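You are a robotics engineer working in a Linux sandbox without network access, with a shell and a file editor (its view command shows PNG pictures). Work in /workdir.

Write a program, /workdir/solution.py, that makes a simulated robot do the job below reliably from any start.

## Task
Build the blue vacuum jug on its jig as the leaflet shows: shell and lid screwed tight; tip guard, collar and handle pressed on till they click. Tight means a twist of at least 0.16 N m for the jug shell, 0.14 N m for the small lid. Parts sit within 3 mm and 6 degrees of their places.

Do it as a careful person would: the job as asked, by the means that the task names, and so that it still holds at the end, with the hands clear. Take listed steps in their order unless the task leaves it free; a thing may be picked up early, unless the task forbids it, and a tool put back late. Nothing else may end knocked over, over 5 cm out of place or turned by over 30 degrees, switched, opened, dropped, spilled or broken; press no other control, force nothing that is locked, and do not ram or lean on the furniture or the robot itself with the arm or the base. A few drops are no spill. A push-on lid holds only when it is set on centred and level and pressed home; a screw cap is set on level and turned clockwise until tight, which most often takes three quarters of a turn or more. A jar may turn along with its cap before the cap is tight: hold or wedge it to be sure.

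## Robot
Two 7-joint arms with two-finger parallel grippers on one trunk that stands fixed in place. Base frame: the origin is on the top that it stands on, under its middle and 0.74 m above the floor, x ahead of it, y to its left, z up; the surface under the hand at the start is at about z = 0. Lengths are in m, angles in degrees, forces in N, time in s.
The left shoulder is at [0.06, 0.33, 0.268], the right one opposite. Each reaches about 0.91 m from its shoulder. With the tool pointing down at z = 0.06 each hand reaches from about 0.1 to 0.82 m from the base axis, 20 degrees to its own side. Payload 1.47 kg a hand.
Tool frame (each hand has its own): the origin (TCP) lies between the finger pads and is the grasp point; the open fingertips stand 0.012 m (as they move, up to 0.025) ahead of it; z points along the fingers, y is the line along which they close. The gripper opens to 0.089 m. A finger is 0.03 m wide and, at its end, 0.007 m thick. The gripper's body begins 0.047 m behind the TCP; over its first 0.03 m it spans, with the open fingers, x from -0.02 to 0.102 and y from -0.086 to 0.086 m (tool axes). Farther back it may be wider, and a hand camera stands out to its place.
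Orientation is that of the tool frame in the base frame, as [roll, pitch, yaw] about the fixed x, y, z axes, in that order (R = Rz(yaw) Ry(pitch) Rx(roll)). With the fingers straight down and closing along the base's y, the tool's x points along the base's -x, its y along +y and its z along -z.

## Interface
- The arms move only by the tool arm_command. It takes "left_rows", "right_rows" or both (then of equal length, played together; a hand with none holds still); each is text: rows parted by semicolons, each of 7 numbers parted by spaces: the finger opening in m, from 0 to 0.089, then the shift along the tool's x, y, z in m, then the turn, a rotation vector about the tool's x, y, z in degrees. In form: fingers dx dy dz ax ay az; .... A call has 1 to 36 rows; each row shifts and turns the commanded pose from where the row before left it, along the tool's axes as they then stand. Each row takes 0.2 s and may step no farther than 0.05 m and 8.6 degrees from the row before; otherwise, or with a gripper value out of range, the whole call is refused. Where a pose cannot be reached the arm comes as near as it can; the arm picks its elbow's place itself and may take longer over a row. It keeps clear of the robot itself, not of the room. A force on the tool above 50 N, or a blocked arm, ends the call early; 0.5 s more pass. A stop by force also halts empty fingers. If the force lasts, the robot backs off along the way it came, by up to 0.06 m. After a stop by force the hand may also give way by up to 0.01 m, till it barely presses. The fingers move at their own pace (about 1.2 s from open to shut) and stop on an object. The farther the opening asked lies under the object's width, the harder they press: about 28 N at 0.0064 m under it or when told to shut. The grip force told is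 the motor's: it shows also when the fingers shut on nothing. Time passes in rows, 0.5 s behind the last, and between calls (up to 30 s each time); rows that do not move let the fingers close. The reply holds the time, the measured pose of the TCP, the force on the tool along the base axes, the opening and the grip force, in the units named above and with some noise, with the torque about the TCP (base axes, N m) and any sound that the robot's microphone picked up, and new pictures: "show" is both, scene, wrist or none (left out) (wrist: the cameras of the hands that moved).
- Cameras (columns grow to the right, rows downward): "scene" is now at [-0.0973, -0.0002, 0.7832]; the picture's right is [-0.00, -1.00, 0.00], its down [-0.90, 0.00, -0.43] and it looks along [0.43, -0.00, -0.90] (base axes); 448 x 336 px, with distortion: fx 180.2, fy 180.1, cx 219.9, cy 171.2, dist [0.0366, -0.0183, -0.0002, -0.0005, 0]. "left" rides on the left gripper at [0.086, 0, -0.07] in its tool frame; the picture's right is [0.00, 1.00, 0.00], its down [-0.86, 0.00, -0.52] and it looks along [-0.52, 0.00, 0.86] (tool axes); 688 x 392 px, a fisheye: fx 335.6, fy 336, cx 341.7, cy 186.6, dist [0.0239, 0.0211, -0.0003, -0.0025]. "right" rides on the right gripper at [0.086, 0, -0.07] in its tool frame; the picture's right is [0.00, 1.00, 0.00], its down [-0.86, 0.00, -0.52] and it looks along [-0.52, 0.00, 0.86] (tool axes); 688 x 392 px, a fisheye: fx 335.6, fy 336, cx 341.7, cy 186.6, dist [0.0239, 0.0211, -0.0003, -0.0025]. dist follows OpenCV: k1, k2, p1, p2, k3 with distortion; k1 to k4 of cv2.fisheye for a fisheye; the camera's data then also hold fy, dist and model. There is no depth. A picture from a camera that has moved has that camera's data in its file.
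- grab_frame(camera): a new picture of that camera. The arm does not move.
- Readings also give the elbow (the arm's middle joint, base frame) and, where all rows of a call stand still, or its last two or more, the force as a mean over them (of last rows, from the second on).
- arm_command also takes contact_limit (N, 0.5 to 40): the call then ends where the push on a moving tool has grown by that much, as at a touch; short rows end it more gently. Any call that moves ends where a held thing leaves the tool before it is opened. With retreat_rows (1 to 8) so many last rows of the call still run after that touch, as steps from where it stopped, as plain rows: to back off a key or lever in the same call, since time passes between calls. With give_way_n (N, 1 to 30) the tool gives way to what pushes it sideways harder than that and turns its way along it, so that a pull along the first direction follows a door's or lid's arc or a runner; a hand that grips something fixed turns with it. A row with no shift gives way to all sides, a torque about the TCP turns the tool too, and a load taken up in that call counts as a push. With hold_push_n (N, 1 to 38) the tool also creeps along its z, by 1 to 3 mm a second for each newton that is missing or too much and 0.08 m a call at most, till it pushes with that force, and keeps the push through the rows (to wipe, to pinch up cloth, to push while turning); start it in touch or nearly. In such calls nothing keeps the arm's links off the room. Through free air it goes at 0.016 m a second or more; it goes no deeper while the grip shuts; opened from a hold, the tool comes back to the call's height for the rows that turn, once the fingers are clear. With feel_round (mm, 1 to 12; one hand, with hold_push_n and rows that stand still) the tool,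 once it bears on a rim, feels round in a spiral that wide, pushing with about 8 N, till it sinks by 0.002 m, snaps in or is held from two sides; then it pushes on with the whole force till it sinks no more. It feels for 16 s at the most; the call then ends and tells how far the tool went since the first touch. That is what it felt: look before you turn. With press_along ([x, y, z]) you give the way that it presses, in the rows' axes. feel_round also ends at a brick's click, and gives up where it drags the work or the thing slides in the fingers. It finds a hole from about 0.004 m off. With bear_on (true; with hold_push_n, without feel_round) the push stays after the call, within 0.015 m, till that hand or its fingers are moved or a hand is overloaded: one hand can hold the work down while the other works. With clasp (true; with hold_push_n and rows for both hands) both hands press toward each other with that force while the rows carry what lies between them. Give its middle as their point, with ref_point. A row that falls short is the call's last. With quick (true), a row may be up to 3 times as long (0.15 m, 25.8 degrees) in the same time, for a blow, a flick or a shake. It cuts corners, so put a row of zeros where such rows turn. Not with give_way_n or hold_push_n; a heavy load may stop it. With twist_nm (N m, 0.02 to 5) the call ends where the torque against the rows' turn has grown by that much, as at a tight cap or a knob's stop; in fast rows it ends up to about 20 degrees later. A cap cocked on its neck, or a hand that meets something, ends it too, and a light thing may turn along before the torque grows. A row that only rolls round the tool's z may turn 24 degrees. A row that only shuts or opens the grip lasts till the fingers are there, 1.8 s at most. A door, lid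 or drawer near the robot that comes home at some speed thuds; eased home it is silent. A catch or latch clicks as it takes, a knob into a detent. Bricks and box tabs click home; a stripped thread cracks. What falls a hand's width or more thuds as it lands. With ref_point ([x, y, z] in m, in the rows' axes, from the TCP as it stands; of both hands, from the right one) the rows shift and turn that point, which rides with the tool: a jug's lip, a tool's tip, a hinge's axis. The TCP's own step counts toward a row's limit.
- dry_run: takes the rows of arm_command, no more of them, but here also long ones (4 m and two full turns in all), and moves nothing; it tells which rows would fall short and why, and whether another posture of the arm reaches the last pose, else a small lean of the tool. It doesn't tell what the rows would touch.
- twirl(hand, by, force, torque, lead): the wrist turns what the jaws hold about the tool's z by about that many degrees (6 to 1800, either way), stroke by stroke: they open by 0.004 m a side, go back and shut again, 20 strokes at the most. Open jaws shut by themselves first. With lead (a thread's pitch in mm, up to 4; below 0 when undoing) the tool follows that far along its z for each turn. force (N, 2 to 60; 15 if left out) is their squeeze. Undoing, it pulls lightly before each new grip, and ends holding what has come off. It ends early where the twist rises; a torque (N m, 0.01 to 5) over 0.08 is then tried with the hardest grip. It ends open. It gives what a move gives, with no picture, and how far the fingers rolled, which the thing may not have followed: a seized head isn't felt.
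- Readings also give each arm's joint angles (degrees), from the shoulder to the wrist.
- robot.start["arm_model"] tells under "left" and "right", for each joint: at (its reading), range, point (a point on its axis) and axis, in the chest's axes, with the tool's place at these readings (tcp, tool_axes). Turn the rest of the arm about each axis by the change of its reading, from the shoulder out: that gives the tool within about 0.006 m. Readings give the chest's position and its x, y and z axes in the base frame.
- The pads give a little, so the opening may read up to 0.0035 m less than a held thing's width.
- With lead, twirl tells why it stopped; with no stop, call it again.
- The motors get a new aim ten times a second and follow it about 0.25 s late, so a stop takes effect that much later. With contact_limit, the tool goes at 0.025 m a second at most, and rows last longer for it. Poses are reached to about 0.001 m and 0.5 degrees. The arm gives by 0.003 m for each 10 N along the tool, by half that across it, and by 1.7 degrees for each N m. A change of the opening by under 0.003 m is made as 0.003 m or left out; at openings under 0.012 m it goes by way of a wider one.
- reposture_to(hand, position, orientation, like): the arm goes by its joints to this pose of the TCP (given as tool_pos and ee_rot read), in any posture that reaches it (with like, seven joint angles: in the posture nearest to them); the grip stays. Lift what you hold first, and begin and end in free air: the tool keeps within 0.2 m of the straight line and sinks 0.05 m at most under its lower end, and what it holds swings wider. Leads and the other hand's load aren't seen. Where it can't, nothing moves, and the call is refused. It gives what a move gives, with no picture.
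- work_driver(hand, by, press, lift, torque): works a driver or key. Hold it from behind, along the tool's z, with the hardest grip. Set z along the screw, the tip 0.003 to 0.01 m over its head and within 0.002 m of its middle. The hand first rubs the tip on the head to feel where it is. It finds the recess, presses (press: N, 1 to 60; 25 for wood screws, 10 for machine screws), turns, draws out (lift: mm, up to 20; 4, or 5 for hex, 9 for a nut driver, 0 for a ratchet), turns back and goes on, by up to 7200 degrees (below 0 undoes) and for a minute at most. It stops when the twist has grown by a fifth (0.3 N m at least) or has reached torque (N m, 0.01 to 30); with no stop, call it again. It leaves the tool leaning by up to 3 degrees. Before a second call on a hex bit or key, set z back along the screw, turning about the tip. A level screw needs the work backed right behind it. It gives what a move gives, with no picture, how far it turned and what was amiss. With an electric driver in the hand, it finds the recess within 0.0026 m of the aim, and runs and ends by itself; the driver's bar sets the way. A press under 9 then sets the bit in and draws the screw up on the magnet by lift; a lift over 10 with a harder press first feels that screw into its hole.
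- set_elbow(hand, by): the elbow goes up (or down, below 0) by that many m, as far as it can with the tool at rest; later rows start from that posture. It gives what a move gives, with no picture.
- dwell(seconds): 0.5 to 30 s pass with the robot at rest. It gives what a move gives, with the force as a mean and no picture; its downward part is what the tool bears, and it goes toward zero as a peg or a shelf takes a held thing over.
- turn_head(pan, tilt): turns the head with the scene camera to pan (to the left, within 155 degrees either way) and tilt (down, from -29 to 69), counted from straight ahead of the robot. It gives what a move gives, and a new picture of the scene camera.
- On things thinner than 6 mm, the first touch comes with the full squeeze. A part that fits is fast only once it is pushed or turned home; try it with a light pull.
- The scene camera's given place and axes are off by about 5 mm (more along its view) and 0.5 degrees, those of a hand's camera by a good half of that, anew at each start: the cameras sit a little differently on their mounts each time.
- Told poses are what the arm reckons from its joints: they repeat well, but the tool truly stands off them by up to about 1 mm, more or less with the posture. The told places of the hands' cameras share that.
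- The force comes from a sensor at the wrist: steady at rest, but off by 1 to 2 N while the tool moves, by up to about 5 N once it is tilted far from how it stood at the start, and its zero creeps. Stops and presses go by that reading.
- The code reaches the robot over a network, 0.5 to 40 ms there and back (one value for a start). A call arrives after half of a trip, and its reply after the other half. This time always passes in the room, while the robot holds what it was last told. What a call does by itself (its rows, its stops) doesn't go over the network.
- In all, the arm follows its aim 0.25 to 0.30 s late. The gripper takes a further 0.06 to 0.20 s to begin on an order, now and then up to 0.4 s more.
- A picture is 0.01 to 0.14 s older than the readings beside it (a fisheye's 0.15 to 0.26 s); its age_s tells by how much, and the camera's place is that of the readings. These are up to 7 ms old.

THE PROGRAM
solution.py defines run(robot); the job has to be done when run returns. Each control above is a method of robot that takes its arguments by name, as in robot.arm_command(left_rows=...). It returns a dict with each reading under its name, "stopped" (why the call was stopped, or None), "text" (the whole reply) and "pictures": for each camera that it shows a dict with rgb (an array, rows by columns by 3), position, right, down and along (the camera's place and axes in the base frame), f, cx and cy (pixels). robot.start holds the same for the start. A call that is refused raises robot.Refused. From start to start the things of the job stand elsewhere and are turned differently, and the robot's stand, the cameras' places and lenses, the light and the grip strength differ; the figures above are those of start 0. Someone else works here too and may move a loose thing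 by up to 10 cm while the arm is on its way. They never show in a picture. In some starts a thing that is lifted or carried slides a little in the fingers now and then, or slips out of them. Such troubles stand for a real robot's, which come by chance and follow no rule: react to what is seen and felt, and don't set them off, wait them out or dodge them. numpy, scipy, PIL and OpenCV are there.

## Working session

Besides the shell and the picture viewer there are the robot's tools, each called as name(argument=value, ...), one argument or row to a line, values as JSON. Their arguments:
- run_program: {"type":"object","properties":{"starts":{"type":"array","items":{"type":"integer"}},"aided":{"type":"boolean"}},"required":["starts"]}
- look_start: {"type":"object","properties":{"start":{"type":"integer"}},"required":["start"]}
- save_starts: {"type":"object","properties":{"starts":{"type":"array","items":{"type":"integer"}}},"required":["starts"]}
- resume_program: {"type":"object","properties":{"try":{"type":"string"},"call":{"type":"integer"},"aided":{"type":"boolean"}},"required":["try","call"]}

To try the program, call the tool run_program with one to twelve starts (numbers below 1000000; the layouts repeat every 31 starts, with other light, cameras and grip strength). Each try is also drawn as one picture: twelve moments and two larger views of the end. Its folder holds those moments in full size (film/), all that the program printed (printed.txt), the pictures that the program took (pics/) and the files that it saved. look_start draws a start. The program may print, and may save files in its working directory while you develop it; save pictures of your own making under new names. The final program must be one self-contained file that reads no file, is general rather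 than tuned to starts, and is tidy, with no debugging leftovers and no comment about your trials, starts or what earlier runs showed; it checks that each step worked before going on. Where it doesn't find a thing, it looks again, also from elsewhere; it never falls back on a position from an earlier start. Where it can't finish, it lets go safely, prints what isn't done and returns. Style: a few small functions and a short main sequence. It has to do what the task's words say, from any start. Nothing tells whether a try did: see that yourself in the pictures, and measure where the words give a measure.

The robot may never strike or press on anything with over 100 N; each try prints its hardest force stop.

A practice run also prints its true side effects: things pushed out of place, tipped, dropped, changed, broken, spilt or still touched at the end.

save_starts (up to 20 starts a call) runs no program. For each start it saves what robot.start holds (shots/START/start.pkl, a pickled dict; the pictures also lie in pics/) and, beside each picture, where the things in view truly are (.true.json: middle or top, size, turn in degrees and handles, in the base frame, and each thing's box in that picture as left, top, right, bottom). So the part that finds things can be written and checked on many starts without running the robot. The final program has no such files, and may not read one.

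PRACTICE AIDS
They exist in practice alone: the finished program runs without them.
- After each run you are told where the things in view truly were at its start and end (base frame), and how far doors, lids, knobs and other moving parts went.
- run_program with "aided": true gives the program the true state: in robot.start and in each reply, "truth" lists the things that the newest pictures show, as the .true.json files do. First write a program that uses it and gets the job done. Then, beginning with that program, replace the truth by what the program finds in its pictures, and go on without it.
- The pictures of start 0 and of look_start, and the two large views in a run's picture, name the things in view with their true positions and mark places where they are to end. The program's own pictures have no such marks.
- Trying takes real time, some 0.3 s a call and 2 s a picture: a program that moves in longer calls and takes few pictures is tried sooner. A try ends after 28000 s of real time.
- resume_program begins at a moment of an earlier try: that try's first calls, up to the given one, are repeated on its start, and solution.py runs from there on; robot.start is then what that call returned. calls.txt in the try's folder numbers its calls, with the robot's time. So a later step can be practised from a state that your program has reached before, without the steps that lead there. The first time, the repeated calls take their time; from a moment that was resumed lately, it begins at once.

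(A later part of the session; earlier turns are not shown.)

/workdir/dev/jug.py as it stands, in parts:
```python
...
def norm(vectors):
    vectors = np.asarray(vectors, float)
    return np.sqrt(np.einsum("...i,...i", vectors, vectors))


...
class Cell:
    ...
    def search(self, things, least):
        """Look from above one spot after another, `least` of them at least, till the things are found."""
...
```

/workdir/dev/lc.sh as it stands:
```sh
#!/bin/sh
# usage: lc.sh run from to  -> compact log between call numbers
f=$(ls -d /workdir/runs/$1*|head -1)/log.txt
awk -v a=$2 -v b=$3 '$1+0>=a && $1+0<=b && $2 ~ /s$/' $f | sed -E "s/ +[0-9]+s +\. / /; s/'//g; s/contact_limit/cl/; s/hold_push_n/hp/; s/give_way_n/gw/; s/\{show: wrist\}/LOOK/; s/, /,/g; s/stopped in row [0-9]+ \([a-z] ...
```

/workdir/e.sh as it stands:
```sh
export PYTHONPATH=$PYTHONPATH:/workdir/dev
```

```bash
cd /workdir; . ./e.sh; grep -v '^ *[0-9]* *[0-9]*s    \. ' runs/086_start371/log.txt | cut -c1-200 | sed -n '/STEP strainer/,$p' | head -70
```

```text
534 1372s === STEP strainer
534 1373s take strainer right lean 0 rest 0 0 cost 0.0 [   8.    4.    0.  131.    0.   45. -112.]
538 1378s close_look strainer [0.38, 0.91] [ 502.1 -269.8    0. ] t0.0 y0.0 | err [0.1 0.2 0. ] truth t0 y69.0
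542 1382s close_look strainer [0.44, 0.75] [ 501.9 -270.1    0. ] t0.0 y0.0 | err [-0.1 -0.1  0. ] truth t0 y69.0
553 1401s refit strainer [0.15, 0.17, 0.27] moved [0. 0. 0.] [0. 0. 0.] | err [-2.1 -1.  -8.7] truth t2 y15.0
553 1401s line_up TROUBLE it does not sit in the fingers as it did [0.15, 0.17, 0.27]
553 1401s PRINT strainer: it does not sit in the fingers as it did
558 1418s refit strainer [0.05, 0.13, 0.37] moved [-3.2  0.2  3.5] [-0.  -8.5 -0. ] | err [ -4.1   3.6 -11.7] truth t2 y-75.0
562 1428s refit strainer [0.14, 0.12, 0.15] moved [0. 0. 0.] [0. 0. 0.] | err [ -5.2  -0.2 -15.2] truth t14 y14.0
565 1434s lower -13.8
584 1461s scan strainer at [0.22 0.16 0.02] h0.16 [0.52, 0.51, 0.51, 0.3] [230.  159.   -0.3] t0.6 y52.2 | err [-0.9  0.2 -0.3] truth t0 y14.0
600 1489s scan strainer at [ 0.23  0.16 -0.  ] h0.015 [0.55, 0.53, 0.53, 0.52] [230.1 159.2  -0.3] t0.3 y5.6 | err [-1.   0.3 -0.3] truth t0 y14.0
602 1494s recover strainer [230.  159.3   0. ] t0.0 y145.2
602 1495s take strainer right lean 0 rest 0 0 cost 0.0 [ 71.  16.   0. 115.   0.  49.  -4.]
606 1501s close_look strainer [0.83, 0.92] [229.7 159.6   0. ] t0.0 y145.2 | err [-1.3  0.6  0. ] truth t0 y14.0
610 1506s close_look strainer [0.48, 0.77] [230.  159.1   0. ] t0.0 y145.2 | err [-1.   0.1  0. ] truth t0 y14.0
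618 1518s PRINT strainer: the right hand did not get there (stopped (right hand): the held thing left the tool; the commanded pose is now the measured one)
676 1592s scan strainer at [0.2  0.09 0.02] h0.16 [0.31, 0.0, 0.0, 0.0] [116.2 181.9  15. ] t86.2 y44.3 | err [-2.5  1.8 -0.6] truth t79 y-43.0
689 1613s    REFUSED reposture_to [0.08943878345937284, 0.17504966514053558, 0.16884070080786348] [  32.   19.   60.  114.  -20.   58. -141.] it found no way there; nothing moved
689 1613s    REFUSED reposture_to [0.09718786971713259, 0.17251381842199356, 0.1688407008078636] [  30.   19.   60.  114.  -19.   58. -162.] it found no way there; nothing moved
693 1620s    REFUSED reposture_to [0.12120977993122516, 0.18469007396242373, 0.1688407008078634] [ 55.  14.  30. 111.  -9.  57. 117.] it found no way there; nothing moved
694 1622s    REFUSED reposture_to [0.1161765198898451, 0.17827562544630107, 0.16884070080786354] [ 56.  13.  30. 113.  -8.  56. 137.] it found no way there; nothing moved
694 1622s    REFUSED reposture_to [0.140141972532149, 0.17457255815273753, 0.21427425621751947] [ 26.  16.  60. 109. -15.  64. 120.] it found no way there; nothing moved
704 1638s scan strainer at [ 0.1  0.2 -0. ] h0.015 [0.54, 0.52, 0.48, 0.24] [117.6 180.6  10.2] t75.3 y77.0 | err [-0.6  0.1 -1.5] truth t79 y-43.0
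707 1644s recover strainer [117.6 180.6  12.6] t75.3 y138.3
707 1649s PRINT moving the strainer to a free place
707 1649s take strainer left lean 105 rest 35 7 cost 12.3 [  77.  -12.    0.  156.    0.   71. -145.]
711 1658s close_look strainer [0.45, 0.59] [118.  180.8  12.6] t75.3 y140.2 | err [-0.6 -0.2  0.9] truth t79 y-43.0
715 1663s close_look strainer [0.49, 0.5] [117.8 181.   12.6] t75.3 y140.2 | err [-0.8  0.1  0.9] truth t79 y-43.0
722 1675s restage TROUBLE the left hand did not get there (stopped (left hand): the held thing left the tool; the commanded pose is now the measured one) [0.49, 0.5]
722 1675s PRINT strainer: the left hand did not get there (stopped (left hand): the held thing left the tool; the commanded pose is now the measured one)
731 1686s    REFUSED reposture_to [0.13313565725456084, 0.17617637338944278, 0.1573331121609532] [ 27. -54.  30. 164.  24.  84. 173.] it found no way there; nothing moved
753 1715s    REFUSED reposture_to [0.14828447930165672, 0.1913809073785323, 0.1862291969326865] [ 15. -59.  30. 161.  24.  91. 170.] it found no way there; nothing moved
756 1719s    REFUSED reposture_to [0.15179999671593977, 0.20423115420187868, 0.1862291969326867] [  75.   20.    0.   99.   15.   68. -117.] it found no way there; nothing moved
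757 1720s    REFUSED reposture_to [0.15179999671593988, 0.20423115420187873, 0.18622919693268672] [  49.   22.   30.   99.    4.   66. -109.] it found no way there; nothing moved
759 1723s    REFUSED reposture_to [0.15179999671594002, 0.2042311542018786, 0.1862291969326865] [ 26.  33.  60.  99. -14.  68. -96.] it found no way there; nothing moved
772 1746s scan strainer at [0.13 0.2  0.02] h0.16 [0.0, 0.0, 0.0, 0.0] [230.9  41.4   8. ] t45.9 y-95.3 | err [ -16.7 -400.5    5.6] truth t79 y105.0
789 1776s scan strainer at [0.12 0.11 0.02] h0.16 [0.0, 0.0, 0.0, 0.0] [224.7 -38.4  30.2] t104.8 y-117.7 | err [ -33.4 -449.9    7.8] truth t79 y105.0
795 1788s scan strainer at [0.12 0.42 0.02] h0.16 [] None 
806 1806s scan strainer at [0.36 0.11 0.02] h0.16 [0.0, 0.0, 0.0, 0.0] [278.5 -23.4  20.1] t87.9 y6.8 | err [  33.4 -429.4    3.9] truth t79 y105.0
819 1829s scan strainer at [0.36 0.42 0.02] h0.16 [0.62, 0.6, 0.0, 0.0] [222.8 427.6  13.5] t79.1 y-90.0 | err [-1.6 -0.3  0.5] truth t79 y105.0
832 1853s scan strainer at [0.24 0.43 0.  ] h0.015 [0.56, 0.53, 0.53, 0.53] [223.6 427.8  12.7] t79.6 y86.8 | err [-0.8 -0.1 -0.5] truth t79 y105.0
835 1859s recover strainer [223.6 427.8  13.7] t79.6 y-2.7
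835 1861s PRINT moving the strainer to a free place
835 1861s take strainer left lean 50 rest 0 0 cost 1.7 [ -8.  -1.   0. 145. -14.  66.   3.]
838 1866s close_look strainer [0.98, 0.98] [223.4 428.1  13.7] t79.6 y-3.0 | err [-1.   0.   0.4] truth t79 y105.0
842 1871s close_look strainer [0.66, 0.67] [223.8 427.9  13.7] t79.6 y-3.0 | err [-0.6 -0.2  0.4] truth t79 y105.0
849 1899s restage TROUBLE the left hand did not get there (stopped (left hand): the held thing left the tool; the commanded pose is now the measured one) [0.66, 0.67]
849 1899s PRINT strainer: the left hand did not get there (stopped (left hand): the held thing left the tool; the commanded pose is now the measured one)
884 1954s scan strainer at [0.45 0.2  0.02] h0.16 [0.0, 0.0, 0.0, 0.0] [363.8 224.3  52.6] t149.1 y-74.0 | err [-709.    27.3  757.6] truth t79 y107.0
897 1979s scan strainer at [0.36 0.11 0.02] h0.16 [0.0, 0.0, 0.0, 0.0] [278.7 -23.1  20.4] t88.1 y-0.8 | err [-783.5 -200.2  744.1] truth t79 y107.0
912 2008s scan strainer at [0.58 0.11 0.02] h0.16 [0.19, 0.18, 0.18, 0.17] [691.3 226.4  20.8] t91.8 y-89.8 | err [-391.7   28.4  743.2] truth t79 y107.0
925 2032s scan strainer at [0.36 0.42 0.02] h0.16 [0.0, 0.0, 0.0, 0.0] [473.7 289.6  23.2] t41.3 y6.7 | err [-588.7   77.7  762. ] truth t79 y107.0
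938 2057s scan strainer at [0.58 0.42 0.02] h0.16 [0.0, 0.0, 0.0, 0.0] [694.7 408.7  16. ] t85.4 y86.4 | err [-388.3  210.6  740.7] truth t79 y107.0
960 2093s scan strainer at [0.12 0.11 0.02] h0.16 [0.0, 0.0, 0.0, 0.0] [224.3 -35.   34.2] t109.6 y-130.4 | err [-849.1 -216.8  750.1] truth t79 y107.0
974 2121s scan strainer at [ 0.36 -0.19  0.02] h0.16 [0.12, 0.12, 0.0, 0.0] [ 454.  -179.5   16.3] t80.7 y-12.6 | err [-614.3 -397.3  742.7] truth t79 y107.0
979 2132s scan strainer at [0.12 0.42 0.02] h0.16 [] None 
995 2161s scan strainer at [ 0.58 -0.19  0.02] h0.16 [0.08, 0.07, 0.05, 0.0] [695.8 -36.8  17.9] t87.0 y147.3 | err [-387.2 -234.7  742. ] truth t79 y107.0
1010 2187s scan strainer at [ 0.12 -0.19  0.02] h0.16 [0.14, 0.0, 0.0, 0.0] [ 19.8 -29.1  59. ] t117.3 y-69.3 | err [-1060.   -221.5   772.4] truth t79 y107.0
1024 2213s scan strainer at [ 0.36 -0.5   0.02] h0.16 [0.08, 0.07, 0.07, 0.0] [ 206.5 -617.1   30.4] t72.6 y15.0 | err [-855.6 -835.1  759.7] truth t79 y107.0
1037 2237s scan strainer at [ 0.58 -0.5   0.02] h0.16 [0.0, 0.0, 0.0, 0.0] [ 695.5 -523.7   14.1] t81.9 y-91.6 | err [-387.3 -721.8  740.1] truth t79 y107.0
1052 2266s scan strainer at [ 0.12 -0.5   0.02] h0.16 [0.0, -0.0, 0.0, 0.0] [  95.6 -678.7   60.3] t127.3 y50.2 | err [-966.4 -860.   770.6] truth t79 y107.0
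1055 2273s recover TROUBLE the strainer is not found [0.11, nan, 0.28, 0.29]
1055 2273s PRINT strainer: the strainer is not found
1055 2273s Traceback (most recent call last):
  File "/workdir/dev/jug.py", line 2072, in install
    find_again(cell, each)
    ~~~~~~~~~~^^^^^^^^^^^^
  File "/workdir/dev/jug.py", line 2040, in find_again
    cell.recover(part, [(middle, half, [seat])] * bool(near))
```

```bash
cd /workdir; . ./e.sh; grep -v '^ *[0-9]* *[0-9]*s    \. ' runs/086_start375/log.txt | cut -c1-200 | sed -n '/STEP lid/,$p' | head -8; grep -B7 'left the tool' runs/086_start375/log.txt | grep '\. ' | cut -c1-230 | sed 's/, /,/g'
```

```text
761 1873s === STEP lid
761 1874s take lid right lean 0 rest 0 0 cost 0.0 [  8. -17.   0. 158.   0.  39.   7.]
765 1880s close_look lid [0.23, 0.8] [ 372.1 -288.9    0. ] t0.0 y161.5 | err [-6.9  2.1 -0.4] truth t0 y162.0
769 1885s close_look lid [0.45, 0.71] [ 371.5 -288.9    0. ] t0.0 y161.5 | err [-7.5  2.1 -0.4] truth t0 y162.0
777 1895s PRINT lid: the right hand did not get there (stopped (right hand): the held thing left the tool; the commanded pose is now the measured one)
807 1940s scan lid at [ 0.38 -0.13  0.02] h0.16 [0.0, 0.0, 0.0, 0.0] [268.9  42.9  10.7] t38.1 y-92.1 | err [-164.5  465.6  750. ] truth t176 y100.0
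821 1965s scan lid at [ 0.36 -0.04  0.02] h0.16 [0.0, 0.0, 0.0, 0.0] [272.5  74.5  36.7] t112.5 y-102.3 | err [-147.1  487.4  757.7] truth t176 y100.0
838 1995s scan lid at [ 0.58 -0.04  0.02] h0.16 [0.04, 0.02, 0.0, 0.0] [704.6 -83.5  29.9] t94.5 y-62.0 | err [256.7 322.3 755.7] truth t176 y100.0
130  483s    . arm r 1  265.7 [0.2681,0.0997,0.0489] [-180.0,-3.5,12.9] q7 57.2 F [0.1,0.0,0.2] M [0.0,0.01,0.01] w 0.0639 0.0 
131  485s    . arm r 1 {'show': 'wrist'} 266.5 [0.268,0.0997,0.049] [-180.0,-3.5,12.9] q7 57.2 F [-0.1,0.0,0.3] M [0.01,0.0,0.0] w 0.0639 0.1 
132  485s    . arm r 1  267.4 [0.268,0.0997,0.0489] [-180.0,-3.5,12.9] q7 57.2 F [0.1,-0.1,0.3] M [0.01,0.02,0.0] w 0.0639 0.1 
133  488s    . arm r 2  269.5 [0.268,0.0997,0.0491] [-180.0,-3.5,12.9] q7 57.2 F [0.0,0.0,0.5] M [-0.01,0.02,0.0] w 0.0508 26.8 
134  490s    . arm r 1 {'show': 'wrist'} 270.3 [0.268,0.0997,0.0491] [-180.0,-3.5,12.9] q7 57.2 F [-0.1,0.1,0.5] M [-0.01,0.01,0.0] w 0.0508 26.9 
135  492s    . arm r 4  271.7 [0.2676,0.1004,0.0648] [180.0,-3.4,12.9] q7 56.8 F [-0.3,0.2,0.1] M [-0.04,0.01,-0.01] w 0.0508 27.0 
136  493s    . arm r 4  273.1 [0.2682,0.1004,0.1088] [-179.9,-3.6,13.0] q7 55.8 F [-0.3,0.3,0.1] M [-0.05,-0.04,-0.01] w 0.0437 0.0 ['stopped in row 4 (right hand): the held thing left the tool; the commanded pose is now t
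137  494s    . dwe r 1 {'seconds': 0.5} 274.1 [0.2682,0.1004,0.1087] [-179.9,-3.6,13.0] q7 55.9 F [-0.3,0.3,0.3] M [-0.05,-0.03,-0.01] w 0.0437 0.2 
337  918s    . arm l 6 {'contact_limit': 8} 598.4 [0.1721,0.41,0.1504] [180.0,43.9,40.0] q7 1.8 F [0.8,0.7,-0.2] M [-0.06,0.1,0.01] w 0.0512 0.0 
338  919s    . arm l 1  599.2 [0.1705,0.4085,0.1482] [180.0,43.9,40.0] q7 1.8 F [0.9,0.5,-0.5] M [-0.07,0.13,0.0] w 0.0512 0.1 
339  920s    . arm l 1 {'show': 'wrist'} 599.9 [0.1706,0.4086,0.1482] [180.0,43.9,40.0] q7 1.8 F [1.0,0.8,-0.6] M [-0.11,0.15,0.02] w 0.0512 0.1 
339  920s close_look liner [0.44,0.72] [167.8 406.2  -1.2] t2.1 y-0.0 | err [-1.  -0.4 -1.3] truth t0 y179.0
340  921s    . arm l 1  600.9 [0.1703,0.4083,0.1484] [-179.9,42.9,40.0] q7 2.0 F [0.5,0.4,-0.6] M [-0.06,0.1,0.01] w 0.0512 0.0 
341  923s    . arm l 2  603.1 [0.1703,0.4083,0.1484] [-179.9,42.8,40.0] q7 1.9 F [0.8,0.5,-0.1] M [-0.06,0.12,0.01] w 0.0381 26.7 
342  925s    . arm l 1 {'show': 'wrist'} 603.8 [0.1703,0.4083,0.1484] [-179.9,42.8,40.0] q7 1.9 F [0.6,0.6,-0.2] M [-0.07,0.08,0.03] w 0.0381 28.0 
343  927s    . arm l 5  605.7 [0.1723,0.4094,0.1648] [-179.9,42.8,40.0] q7 2.1 F [0.8,0.5,-0.6] M [-0.07,0.14,0.0] w 0.0304 0.2 ['stopped in row 5 (left hand): the held thing left the tool; the commanded pose is now the me
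344  928s    . dwe l 1 {'seconds': 0.5} 606.7 [0.1723,0.4094,0.1648] [-179.9,42.8,40.0] q7 2.1 F [0.6,0.3,-0.5] M [-0.05,0.11,-0.01] w 0.0304 0.0 
684 1712s    . arm r 1  1069.7 [0.2297,0.1098,0.2081] [-180.0,0.3,-49.7] q7 118.6 F [-0.1,0.9,4.1] M [-0.06,0.07,0.0] w 0.0456 0.4 
685 1715s    . arm r 1  1070.5 [0.2295,0.1098,0.208] [-179.9,0.3,-49.8] q7 118.7 F [0.5,0.0,7.0] M [-0.09,0.09,0.0] w 0.0456 0.0 
686 1717s    . arm r 1  1071.2 [0.2295,0.1096,0.2079] [-179.8,0.4,-49.7] q7 118.7 F [0.1,0.3,9.4] M [-0.14,0.14,-0.01] w 0.0459 1.9 
687 1720s    . arm r 1  1072.0 [0.2292,0.1097,0.2078] [-179.7,0.4,-49.8] q7 118.8 F [0.7,-0.3,12.3] M [-0.17,0.13,-0.01] w 0.0465 1.8 
688 1722s    . arm r 1  1072.8 [0.2294,0.1097,0.2077] [-179.6,0.4,-49.7] q7 118.6 F [-0.9,-0.5,15.5] M [-0.23,0.18,0.0] w 0.0468 2.8 
689 1724s    . arm r 1  1073.5 [0.2292,0.1096,0.2076] [-179.5,0.4,-49.7] q7 118.7 F [-0.4,-0.7,16.9] M [-0.22,0.14,-0.01] w 0.0468 3.3 
690 1728s    . arm r 1  1075.0 [0.2282,0.1088,0.2062] [-179.7,0.2,-49.6] q7 118.8 F [-2.4,-1.6,19.1] M [-0.35,0.32,-0.04] w 0.0477 3.9 ['heard: snap']
691 1734s    . arm r 5  1076.7 [0.229,0.1096,0.2072] [180.0,0.1,-49.6] q7 118.9 F [0.3,0.1,1.0] M [-0.01,0.05,-0.01] w 0.0456 0.0 ['stopped in row 5 (right hand): the held thing left the tool; the commanded pose is now the
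769 1885s close_look lid [0.45,0.71] [ 371.5 -288.9    0. ] t0.0 y161.5 | err [-7.5  2.1 -0.4] truth t0 y162.0
770 1885s    . arm r 1  1187.8 [0.3717,-0.2887,0.0375] [179.9,0.0,1.7] q7 6.0 F [0.4,-0.1,1.0] M [0.03,0.06,0.0] w 0.0716 0.0 
771 1887s    . arm r 2  1189.7 [0.3718,-0.2888,0.0377] [179.9,0.0,1.7] q7 5.9 F [0.4,-0.1,1.4] M [0.04,0.06,0.0] w 0.0592 27.3 
772 1889s    . arm r 1 {'show': 'wrist'} 1190.5 [0.3718,-0.2888,0.0377] [179.9,0.0,1.7] q7 5.9 F [0.5,0.0,1.3] M [0.03,0.08,0.0] w 0.0592 27.6 
773 1890s    . arm r 4  1191.9 [0.3717,-0.2889,0.0534] [179.9,-0.1,1.7] q7 5.8 F [0.2,0.0,0.5] M [0.01,0.03,-0.01] w 0.0592 27.2 
774 1892s    . arm r 4  1193.2 [0.3709,-0.2891,0.098] [179.9,-0.1,1.7] q7 5.7 F [0.2,-0.1,0.5] M [0.04,0.03,-0.01] w 0.0592 27.9 
775 1893s    . rep r 1  1194.3 [0.3709,-0.2886,0.149] [179.9,-0.1,1.7] q7 5.6 F [0.5,0.2,0.4] M [-0.02,0.07,0.0] w 0.0592 27.2 
776 1895s    . rep r 1  1195.7 [0.3815,-0.1235,0.2004] [179.3,0.0,45.6] q7 -12.1 F [0.2,-0.7,1.5] M [0.1,-0.01,0.0] w 0.0521 0.0 ['heard: thud','stopped (right hand): the held thing left the tool; the commanded pose is no
777 1895s    . dwe r 1 {'seconds': 0.5} 1196.7 [0.3817,-0.1262,0.1994] [179.4,0.1,45.2] q7 -12.1 F [0.4,0.2,0.7] M [-0.02,0.06,0.0] w 0.0521 0.1 ['heard: thud,thud']
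```

```bash
cd /workdir; . ./e.sh; sh dev/lc.sh 086_start371 542 566 190; echo; sh dev/lc.sh 086_start371 610 618 190; echo;  sh dev/lc.sh 086_start371 716 722 190; echo;  sh dev/lc.sh 086_start371 843 849 190
```

```text
542 arm r 1 LOOK 859.5 [0.5022,-0.2698,0.0606] [-180.0,0.1,120.0] q-112.3 F [-0.7,1.3,0.4] M [-0.2,-0.13,0.0] w 0.0536 0.0 
542 1382s close_look strainer [0.44,0.75] [ 501.9 -270.1 0. ] t0.0 y0.0 | err [-0.1 -0.1 0. ] truth t0 y69.0
543 arm r 1 860.4 [0.5022,-0.2698,0.0606] [-179.9,0.1,120.0] q-112.3 F [-0.6,1.3,0.4] M [-0.19,-0.11,0.0] w 0.0536 0.1 
544 arm r 2 862.5 [0.5022,-0.2698,0.0607] [-179.9,0.1,120.0] q-112.3 F [-0.4,1.3,0.5] M [-0.19,-0.07,0.01] w 0.0411 27.5 
545 arm r 1 LOOK 863.2 [0.5022,-0.2698,0.0607] [-179.9,0.1,120.0] q-112.3 F [-0.4,1.7,0.9] M [-0.24,-0.07,0.0] w 0.0411 27.0 
546 arm r 4 864.7 [0.5017,-0.2698,0.0767] [-180.0,0.1,120.0] q-112.3 F [0.0,1.1,0.2] M [-0.16,-0.03,0.0] w 0.0411 27.3 
547 arm r 4 866.0 [0.5018,-0.27,0.1205] [-180.0,0.1,120.0] q-112.1 F [-0.5,1.4,0.4] M [-0.2,-0.09,0.0] w 0.0411 28.0 
548 rep r 1 867.8 [0.5198,-0.3036,0.2285] [-180.0,0.1,120.0] q-116.5 F [-0.3,1.1,-0.1] M [-0.17,-0.06,0.0] w 0.0411 27.2 
549 rep r 1 868.9 [0.5015,-0.3399,0.3413] [-180.0,0.1,120.0] q-120.6 F [-0.5,1.0,0.2] M [-0.15,-0.1,0.0] w 0.0411 27.7 
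550 rep r 1 870.8 [0.3994,-0.1401,0.3181] [179.9,-0.3,90.0] q-61.0 F [-0.7,1.6,0.3] M [-0.23,-0.11,0.0] w 0.0405 25.5 
551 rep r 1 872.7 [0.2295,-0.0399,0.2864] [179.7,0.0,60.0] q-0.9 F [-0.5,1.2,0.4] M [-0.17,-0.1,0.01] w 0.0405 25.1 
552 arm r 3 {cl: 6} 874.3 [0.2299,-0.0397,0.2607] [179.7,0.0,60.0] q-1.0 F [-0.6,1.2,0.6] M [-0.18,-0.11,0.01] w 0.0405 25.5 
553 arm r 1 LOOK 875.1 [0.2298,-0.0398,0.261] [179.7,0.0,60.0] q-1.0 F [-0.6,1.6,0.5] M [-0.24,-0.12,0.0] w 0.0405 25.7 
553 1401s refit strainer [0.15,0.17,0.27] moved [0. 0. 0.] [0. 0. 0.] | err [-2.1 -1. -8.7] truth t2 y15.0
553 1401s line_up TROUBLE it does not sit in the fingers as it did [0.15,0.17,0.27]
553 1401s PRINT strainer: it does not sit in the fingers as it did
554 arm r 5 877.1 [0.2296,-0.0401,0.2768] [179.7,0.0,60.0] q-1.1 F [-1.0,1.2,0.2] M [-0.18,-0.16,0.0] w 0.0405 25.2 
555 arm r 4 878.5 [0.2296,-0.0403,0.3206] [179.7,0.0,60.0] q-1.2 F [-0.3,0.9,0.2] M [-0.13,-0.05,0.0] w 0.0405 25.3 
556 rep r 1 883.9 [0.4058,-0.2239,0.2179] [-179.8,0.1,14.8] q1.7 F [-0.5,1.3,0.6] M [-0.2,-0.09,0.0] w 0.0405 25.0 
557 rep r 1 885.4 [0.3798,-0.48,0.1206] [-179.9,0.0,-30.2] q4.9 F [-0.6,1.4,0.4] M [-0.21,-0.1,0.0] w 0.0405 25.2 
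558 arm r 1 LOOK 886.2 [0.38,-0.48,0.1205] [-179.9,0.1,-30.1] q4.9 F [-0.4,1.5,0.6] M [-0.22,-0.07,0.0] w 0.0405 24.9 
558 1418s refit strainer [0.05,0.13,0.37] moved [-3.2 0.2 3.5] [-0. -8.5 -0. ] | err [ -4.1 3.6 -11.7] truth t2 y-75.0
559 rep r 1 888.4 [0.3797,-0.4095,0.2415] [-179.9,0.0,-30.1] q16.1 F [-0.4,0.8,0.3] M [-0.12,-0.08,0.0] w 0.0405 25.2 
560 rep r 1 890.8 [0.4357,-0.1249,0.1959] [179.7,-4.3,14.5] q15.8 F [-0.3,1.6,0.3] M [-0.23,-0.06,-0.01] w 0.0405 25.5 
561 rep r 1 893.7 [0.2181,0.1574,0.1238] [180.0,-8.5,60.0] q15.4 F [-0.3,1.4,-0.3] M [-0.2,-0.06,-0.01] w 0.0396 16.8 
562 arm r 1 LOOK 894.4 [0.2181,0.1573,0.124] [180.0,-8.5,60.0] q15.4 F [-0.2,1.4,-0.1] M [-0.19,-0.04,-0.01] w 0.0396 16.9 
562 1428s refit strainer [0.14,0.12,0.15] moved [0. 0. 0.] [0. 0. 0.] | err [ -5.2 -0.2 -15.2] truth t14 y14.0
563 arm r 1 895.8 [0.2186,0.1576,0.1043] [-179.9,-8.5,60.0] q15.7 F [-0.4,1.6,0.0] M [-0.24,-0.07,-0.03] w 0.0396 17.1 
564 arm r 3 {cl: 6} 897.3 [0.2189,0.1574,0.0788] [180.0,-8.4,60.0] q16.3 F [0.0,1.7,-0.1] M [-0.26,-0.02,-0.01] w 0.0396 17.1 
565 arm r 12 {cl: 4} 900.4 [0.219,0.1579,0.0504] [-179.9,-8.4,60.0] q17.0 F [0.0,1.7,0.1] M [-0.25,-0.02,-0.01] w 0.0396 16.2 ["TOUCH
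565 1434s lower -13.8
566 arm r 2 901.8 [0.219,0.1579,0.0503] [180.0,-8.4,60.0] q17.0 F [-0.1,1.7,-0.1] M [-0.24,-0.03,-0.01] w 0.0496 0.0 

610 arm r 1 LOOK 978.4 [0.2298,0.1596,0.0609] [-179.8,-0.1,75.1] q-3.5 F [-1.2,0.9,0.7] M [-0.13,-0.19,0.01] w 0.0536 0.0 
610 1506s close_look strainer [0.48,0.77] [230. 159.1 0. ] t0.0 y145.2 | err [-1. 0.1 0. ] truth t0 y14.0
611 arm r 1 979.3 [0.2298,0.1596,0.0608] [-179.8,-0.1,75.0] q-3.5 F [-1.2,1.1,0.9] M [-0.16,-0.2,0.01] w 0.0536 0.1 
612 arm r 2 981.4 [0.2299,0.1593,0.061] [-179.8,-0.1,75.0] q-3.5 F [-0.6,1.8,0.5] M [-0.26,-0.11,0.01] w 0.042 27.5 
613 arm r 1 LOOK 982.2 [0.2299,0.1593,0.061] [-179.8,-0.1,75.0] q-3.5 F [-0.7,1.7,0.4] M [-0.25,-0.11,0.01] w 0.042 27.2 
614 arm r 4 983.6 [0.2299,0.1588,0.0773] [-179.8,-0.2,75.0] q-3.6 F [-0.8,1.4,0.5] M [-0.19,-0.13,-0.01] w 0.042 27.0 
615 arm r 4 985.0 [0.2294,0.1593,0.1209] [180.0,0.2,75.1] q-3.3 F [-0.9,2.0,0.2] M [-0.29,-0.14,0.0] w 0.042 27.5 
616 rep r 1 986.2 [0.159,0.159,0.241] [-180.0,0.0,75.0] q4.1 F [-0.3,1.9,0.5] M [-0.27,-0.06,0.0] w 0.042 27.6 
617 rep r 1 987.4 [0.2012,0.0931,0.2697] [179.4,-0.7,66.2] q5.4 F [-0.3,1.4,1.8] M [-0.21,-0.1,-0.01] w 0.034 0.1 [heard: thud,stopped (right hand): the held thing left the tool
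618 dwe r 1 {seconds: 0.5} 988.4 [0.197,0.0946,0.2663] [179.4,-0.3,66.7] q5.4 F [-1.0,1.6,0.7] M [-0.24,-0.16,0.0] w 0.034 0.2 
618 1518s PRINT strainer: the right hand did not get there (stopped (right hand): the held thing left the tool

716 arm l 1 1160.4 [0.0907,0.196,0.0383] [157.9,-28.5,146.0] q-145.0 F [-0.4,-1.1,-0.6] M [0.2,-0.07,-0.08] w 0.0541 0.1 
717 arm l 2 1162.5 [0.0907,0.1959,0.0384] [157.9,-28.5,146.0] q-145.0 F [-0.4,-0.9,-0.3] M [0.19,-0.07,-0.08] w 0.0408 22.1 
718 arm l 1 LOOK 1163.2 [0.0907,0.1959,0.0384] [157.9,-28.5,146.0] q-145.0 F [-0.4,-0.7,-0.3] M [0.16,-0.06,-0.06] w 0.0408 21.5 
719 arm l 5 1164.8 [0.0908,0.1941,0.0546] [158.0,-28.4,146.0] q-145.1 F [-0.4,-0.8,-1.0] M [0.19,-0.06,-0.07] w 0.0408 21.4 
720 arm l 5 1166.4 [0.0912,0.1887,0.0983] [157.8,-28.6,146.1] q-144.4 F [-0.4,-1.0,-1.1] M [0.21,-0.06,-0.08] w 0.0408 21.4 
721 rep l 1 1168.6 [0.1184,0.1895,0.1128] [141.8,-9.3,-163.6] q-101.9 F [-0.5,-0.7,-0.6] M [0.14,-0.06,-0.09] w 0.0343 0.0 [stopped (left hand): the held thing left the tool
722 dwe l 1 {seconds: 0.5} 1169.7 [0.1183,0.1897,0.1127] [141.9,-9.3,-163.9] q-102.1 F [-0.6,-0.5,-0.5] M [0.12,-0.08,-0.08] w 0.0343 0.1 
722 1675s restage TROUBLE the left hand did not get there (stopped (left hand): the held thing left the tool
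722 1675s PRINT strainer: the left hand did not get there (stopped (left hand): the held thing left the tool

843 arm l 1 1382.8 [0.2843,0.423,0.0339] [-168.9,28.9,4.0] q4.1 F [-0.8,-0.1,-0.1] M [0.03,-0.13,-0.03] w 0.0541 0.1 
844 arm l 2 1384.9 [0.2843,0.423,0.0339] [-169.0,28.9,4.0] q4.1 F [-1.1,-0.2,0.2] M [0.03,-0.18,-0.04] w 0.0408 21.2 
845 arm l 1 LOOK 1385.6 [0.2843,0.423,0.0339] [-169.0,28.9,4.0] q4.1 F [-0.9,-0.3,0.1] M [0.05,-0.14,-0.03] w 0.0408 21.9 
846 arm l 4 1387.0 [0.2855,0.4229,0.0496] [-169.0,28.9,4.0] q3.1 F [-1.1,-0.6,-0.5] M [0.1,-0.15,-0.06] w 0.0408 21.6 
847 arm l 4 1388.4 [0.2844,0.4229,0.0932] [-169.0,28.9,4.0] q0.7 F [-0.8,-0.2,-0.9] M [0.07,-0.07,-0.03] w 0.0408 21.7 
848 rep l 1 1398.5 [0.4629,0.195,0.3257] [173.7,-15.2,-4.2] q12.2 F [-3.8,-3.1,-10.2] M [0.16,-0.56,0.06] w 0.0337 0.0 [heard: thud,stopped (left hand): the held thing left the tool
849 dwe l 1 {seconds: 0.5} 1399.5 [0.4685,0.1985,0.3399] [173.5,-16.8,-3.6] q12.5 F [-0.8,-0.3,-0.2] M [0.07,-0.13,0.04] w 0.0337 0.0 [heard: thud,thud]
849 1899s restage TROUBLE the left hand did not get there (stopped (left hand): the held thing left the tool
849 1899s PRINT strainer: the left hand did not get there (stopped (left hand): the held thing left the tool
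```

```bash
cd /workdir; . ./e.sh; cat > dev/t56.py <<'E'
import sys,glob,re,numpy as np
rows=[]; picks=0
for f in sorted(sum([glob.glob(f'/workdir/runs/{r}_*/log.txt') for r in sys.argv[1:]],[])):
    L=open(f).read().split('\n'); part=None; prev=None
    for i,l in enumerate(L):
        m=re.search(r's take (.*?) (left|right) lean (\d+)',l)
        if m: part=m.group(1); lean=m.group(3); picks+=1
        m=re.search(r"\. (\w+) (\w) (\d+) (\{.*?\})? *(\S+) \[(.*?)\] .* w (\S+) (\S+)",l)
        if not m: continue
        p=np.array(eval(m.group(6))); t=float(m.group(5))
        if 'left the tool' in l and 'snap' not in L[i-1]:
            rec=next((x for x in L[i:] if ' recover ' in x),'')
            q=re.search(r'\[(.*?)\] t(\S+)',rec) if 'TROUBLE' not in rec else None
            d=np.linalg.norm(np.array(q.group(1).split(),float)[:2]/1000-p[:2]) if q else 9
            rows.append((round(p[2],2),m.group(1),round(np.linalg.norm((p-prev[0])[:2]),2),part,lean,round(d,2),q and q.group(2),f.split('/')[3]))
        prev=(p,t)
for r in sorted(rows,key=lambda r:r[0]): print(*r)
print(picks,len(rows))
E
python dev/t56.py 069 073 077 082 084 085 086
```

```text
0.07 arm 0.0 trim ring 0 0.0 0.0 073_start319
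0.08 arm 0.0 strainer 35 0.01 0.0 069_start305
0.08 arm 0.0 strainer 0 9 None 073_start316
0.08 arm 0.0 trim ring 0 0.02 0.0 073_start319
0.08 arm 0.0 strainer 50 0.02 79.4 077_start328
0.08 arm 0.0 strainer 35 0.01 0.0 082_start336
0.08 rep 0.04 base cap 0 0.03 0.0 086_start374
0.08 arm 0.0 gasket 20 0.02 0.0 086_start379
0.09 rep 0.0 base cap 0 0.01 9.1 082_start336
0.09 rep 0.09 cushion 35 0.05 0.0 084_start345
0.1 arm 0.0 shell 90 0.1 93.9 073_start311
0.1 rep 0.11 tip guard 0 0.17 0.0 082_start334
0.1 rep 0.08 base cap 0 0.06 0.0 084_start345
0.11 arm 0.0 collar 155 0.08 179.7 085_start356
0.11 rep 0.03 strainer 105 0.26 79.6 086_start371
0.11 arm 0.0 shell 90 0.14 89.4 086_start375
0.12 rep 0.0 strainer 0 9 None 073_start319
0.12 rep 0.31 base cap 20 0.09 0.0 085_start359
0.13 rep 0.02 base cap 20 0.02 0.0 077_start328
0.16 arm 0.0 liner 45 0.04 93.0 086_start375
0.17 rep 0.01 handle 45 0.05 89.9 077_start320
0.18 rep 0.25 trim ring 0 0.12 0.0 077_start324
0.2 rep 0.07 trim ring 0 0.02 0.0 073_start319
0.2 rep 0.06 collar 0 0.12 91.3 085_start356
0.2 rep 0.17 lid 0 9 None 086_start375
0.21 arm 0.0 collar 0 0.11 80.3 073_start311
0.21 arm 0.0 collar 0 9 None 077_start323
0.21 arm 0.0 shell 0 0.05 93.5 082_start341
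0.21 arm 0.0 collar 0 9 None 084_start349
0.21 arm 0.0 collar 0 9 None 084_start354
0.21 arm 0.0 collar 0 9 None 086_start370
0.22 rep 0.13 lid 0 0.22 39.9 085_start356
0.23 rep 0.02 lid 0 0.07 175.5 084_start355
0.26 rep 0.22 strainer 0 0.07 79.7 077_start328
0.26 rep 0.07 handle 0 0.07 62.0 082_start336
0.26 rep 0.0 liner 0 0.02 92.7 082_start337
0.26 rep 0.07 shell 0 0.22 180.0 082_start337
0.27 rep 0.08 strainer 0 0.12 75.3 086_start371
0.29 rep 0.21 strainer 35 0.23 79.6 077_start320
0.29 rep 0.23 strainer 0 0.42 79.5 084_start348
0.32 rep 0.02 shell 0 0.33 93.6 073_start318
0.33 rep 0.29 strainer 50 9 None 086_start371
0.35 rep 0.05 handle 0 0.07 90.7 082_start333
0.35 rep 0.28 shell 0 0.01 7.6 085_start357
0.35 rep 0.07 handle 0 0.07 90.2 086_start379
0.45 rep 0.08 handle 0 0.33 90.7 077_start320
1211 46
```

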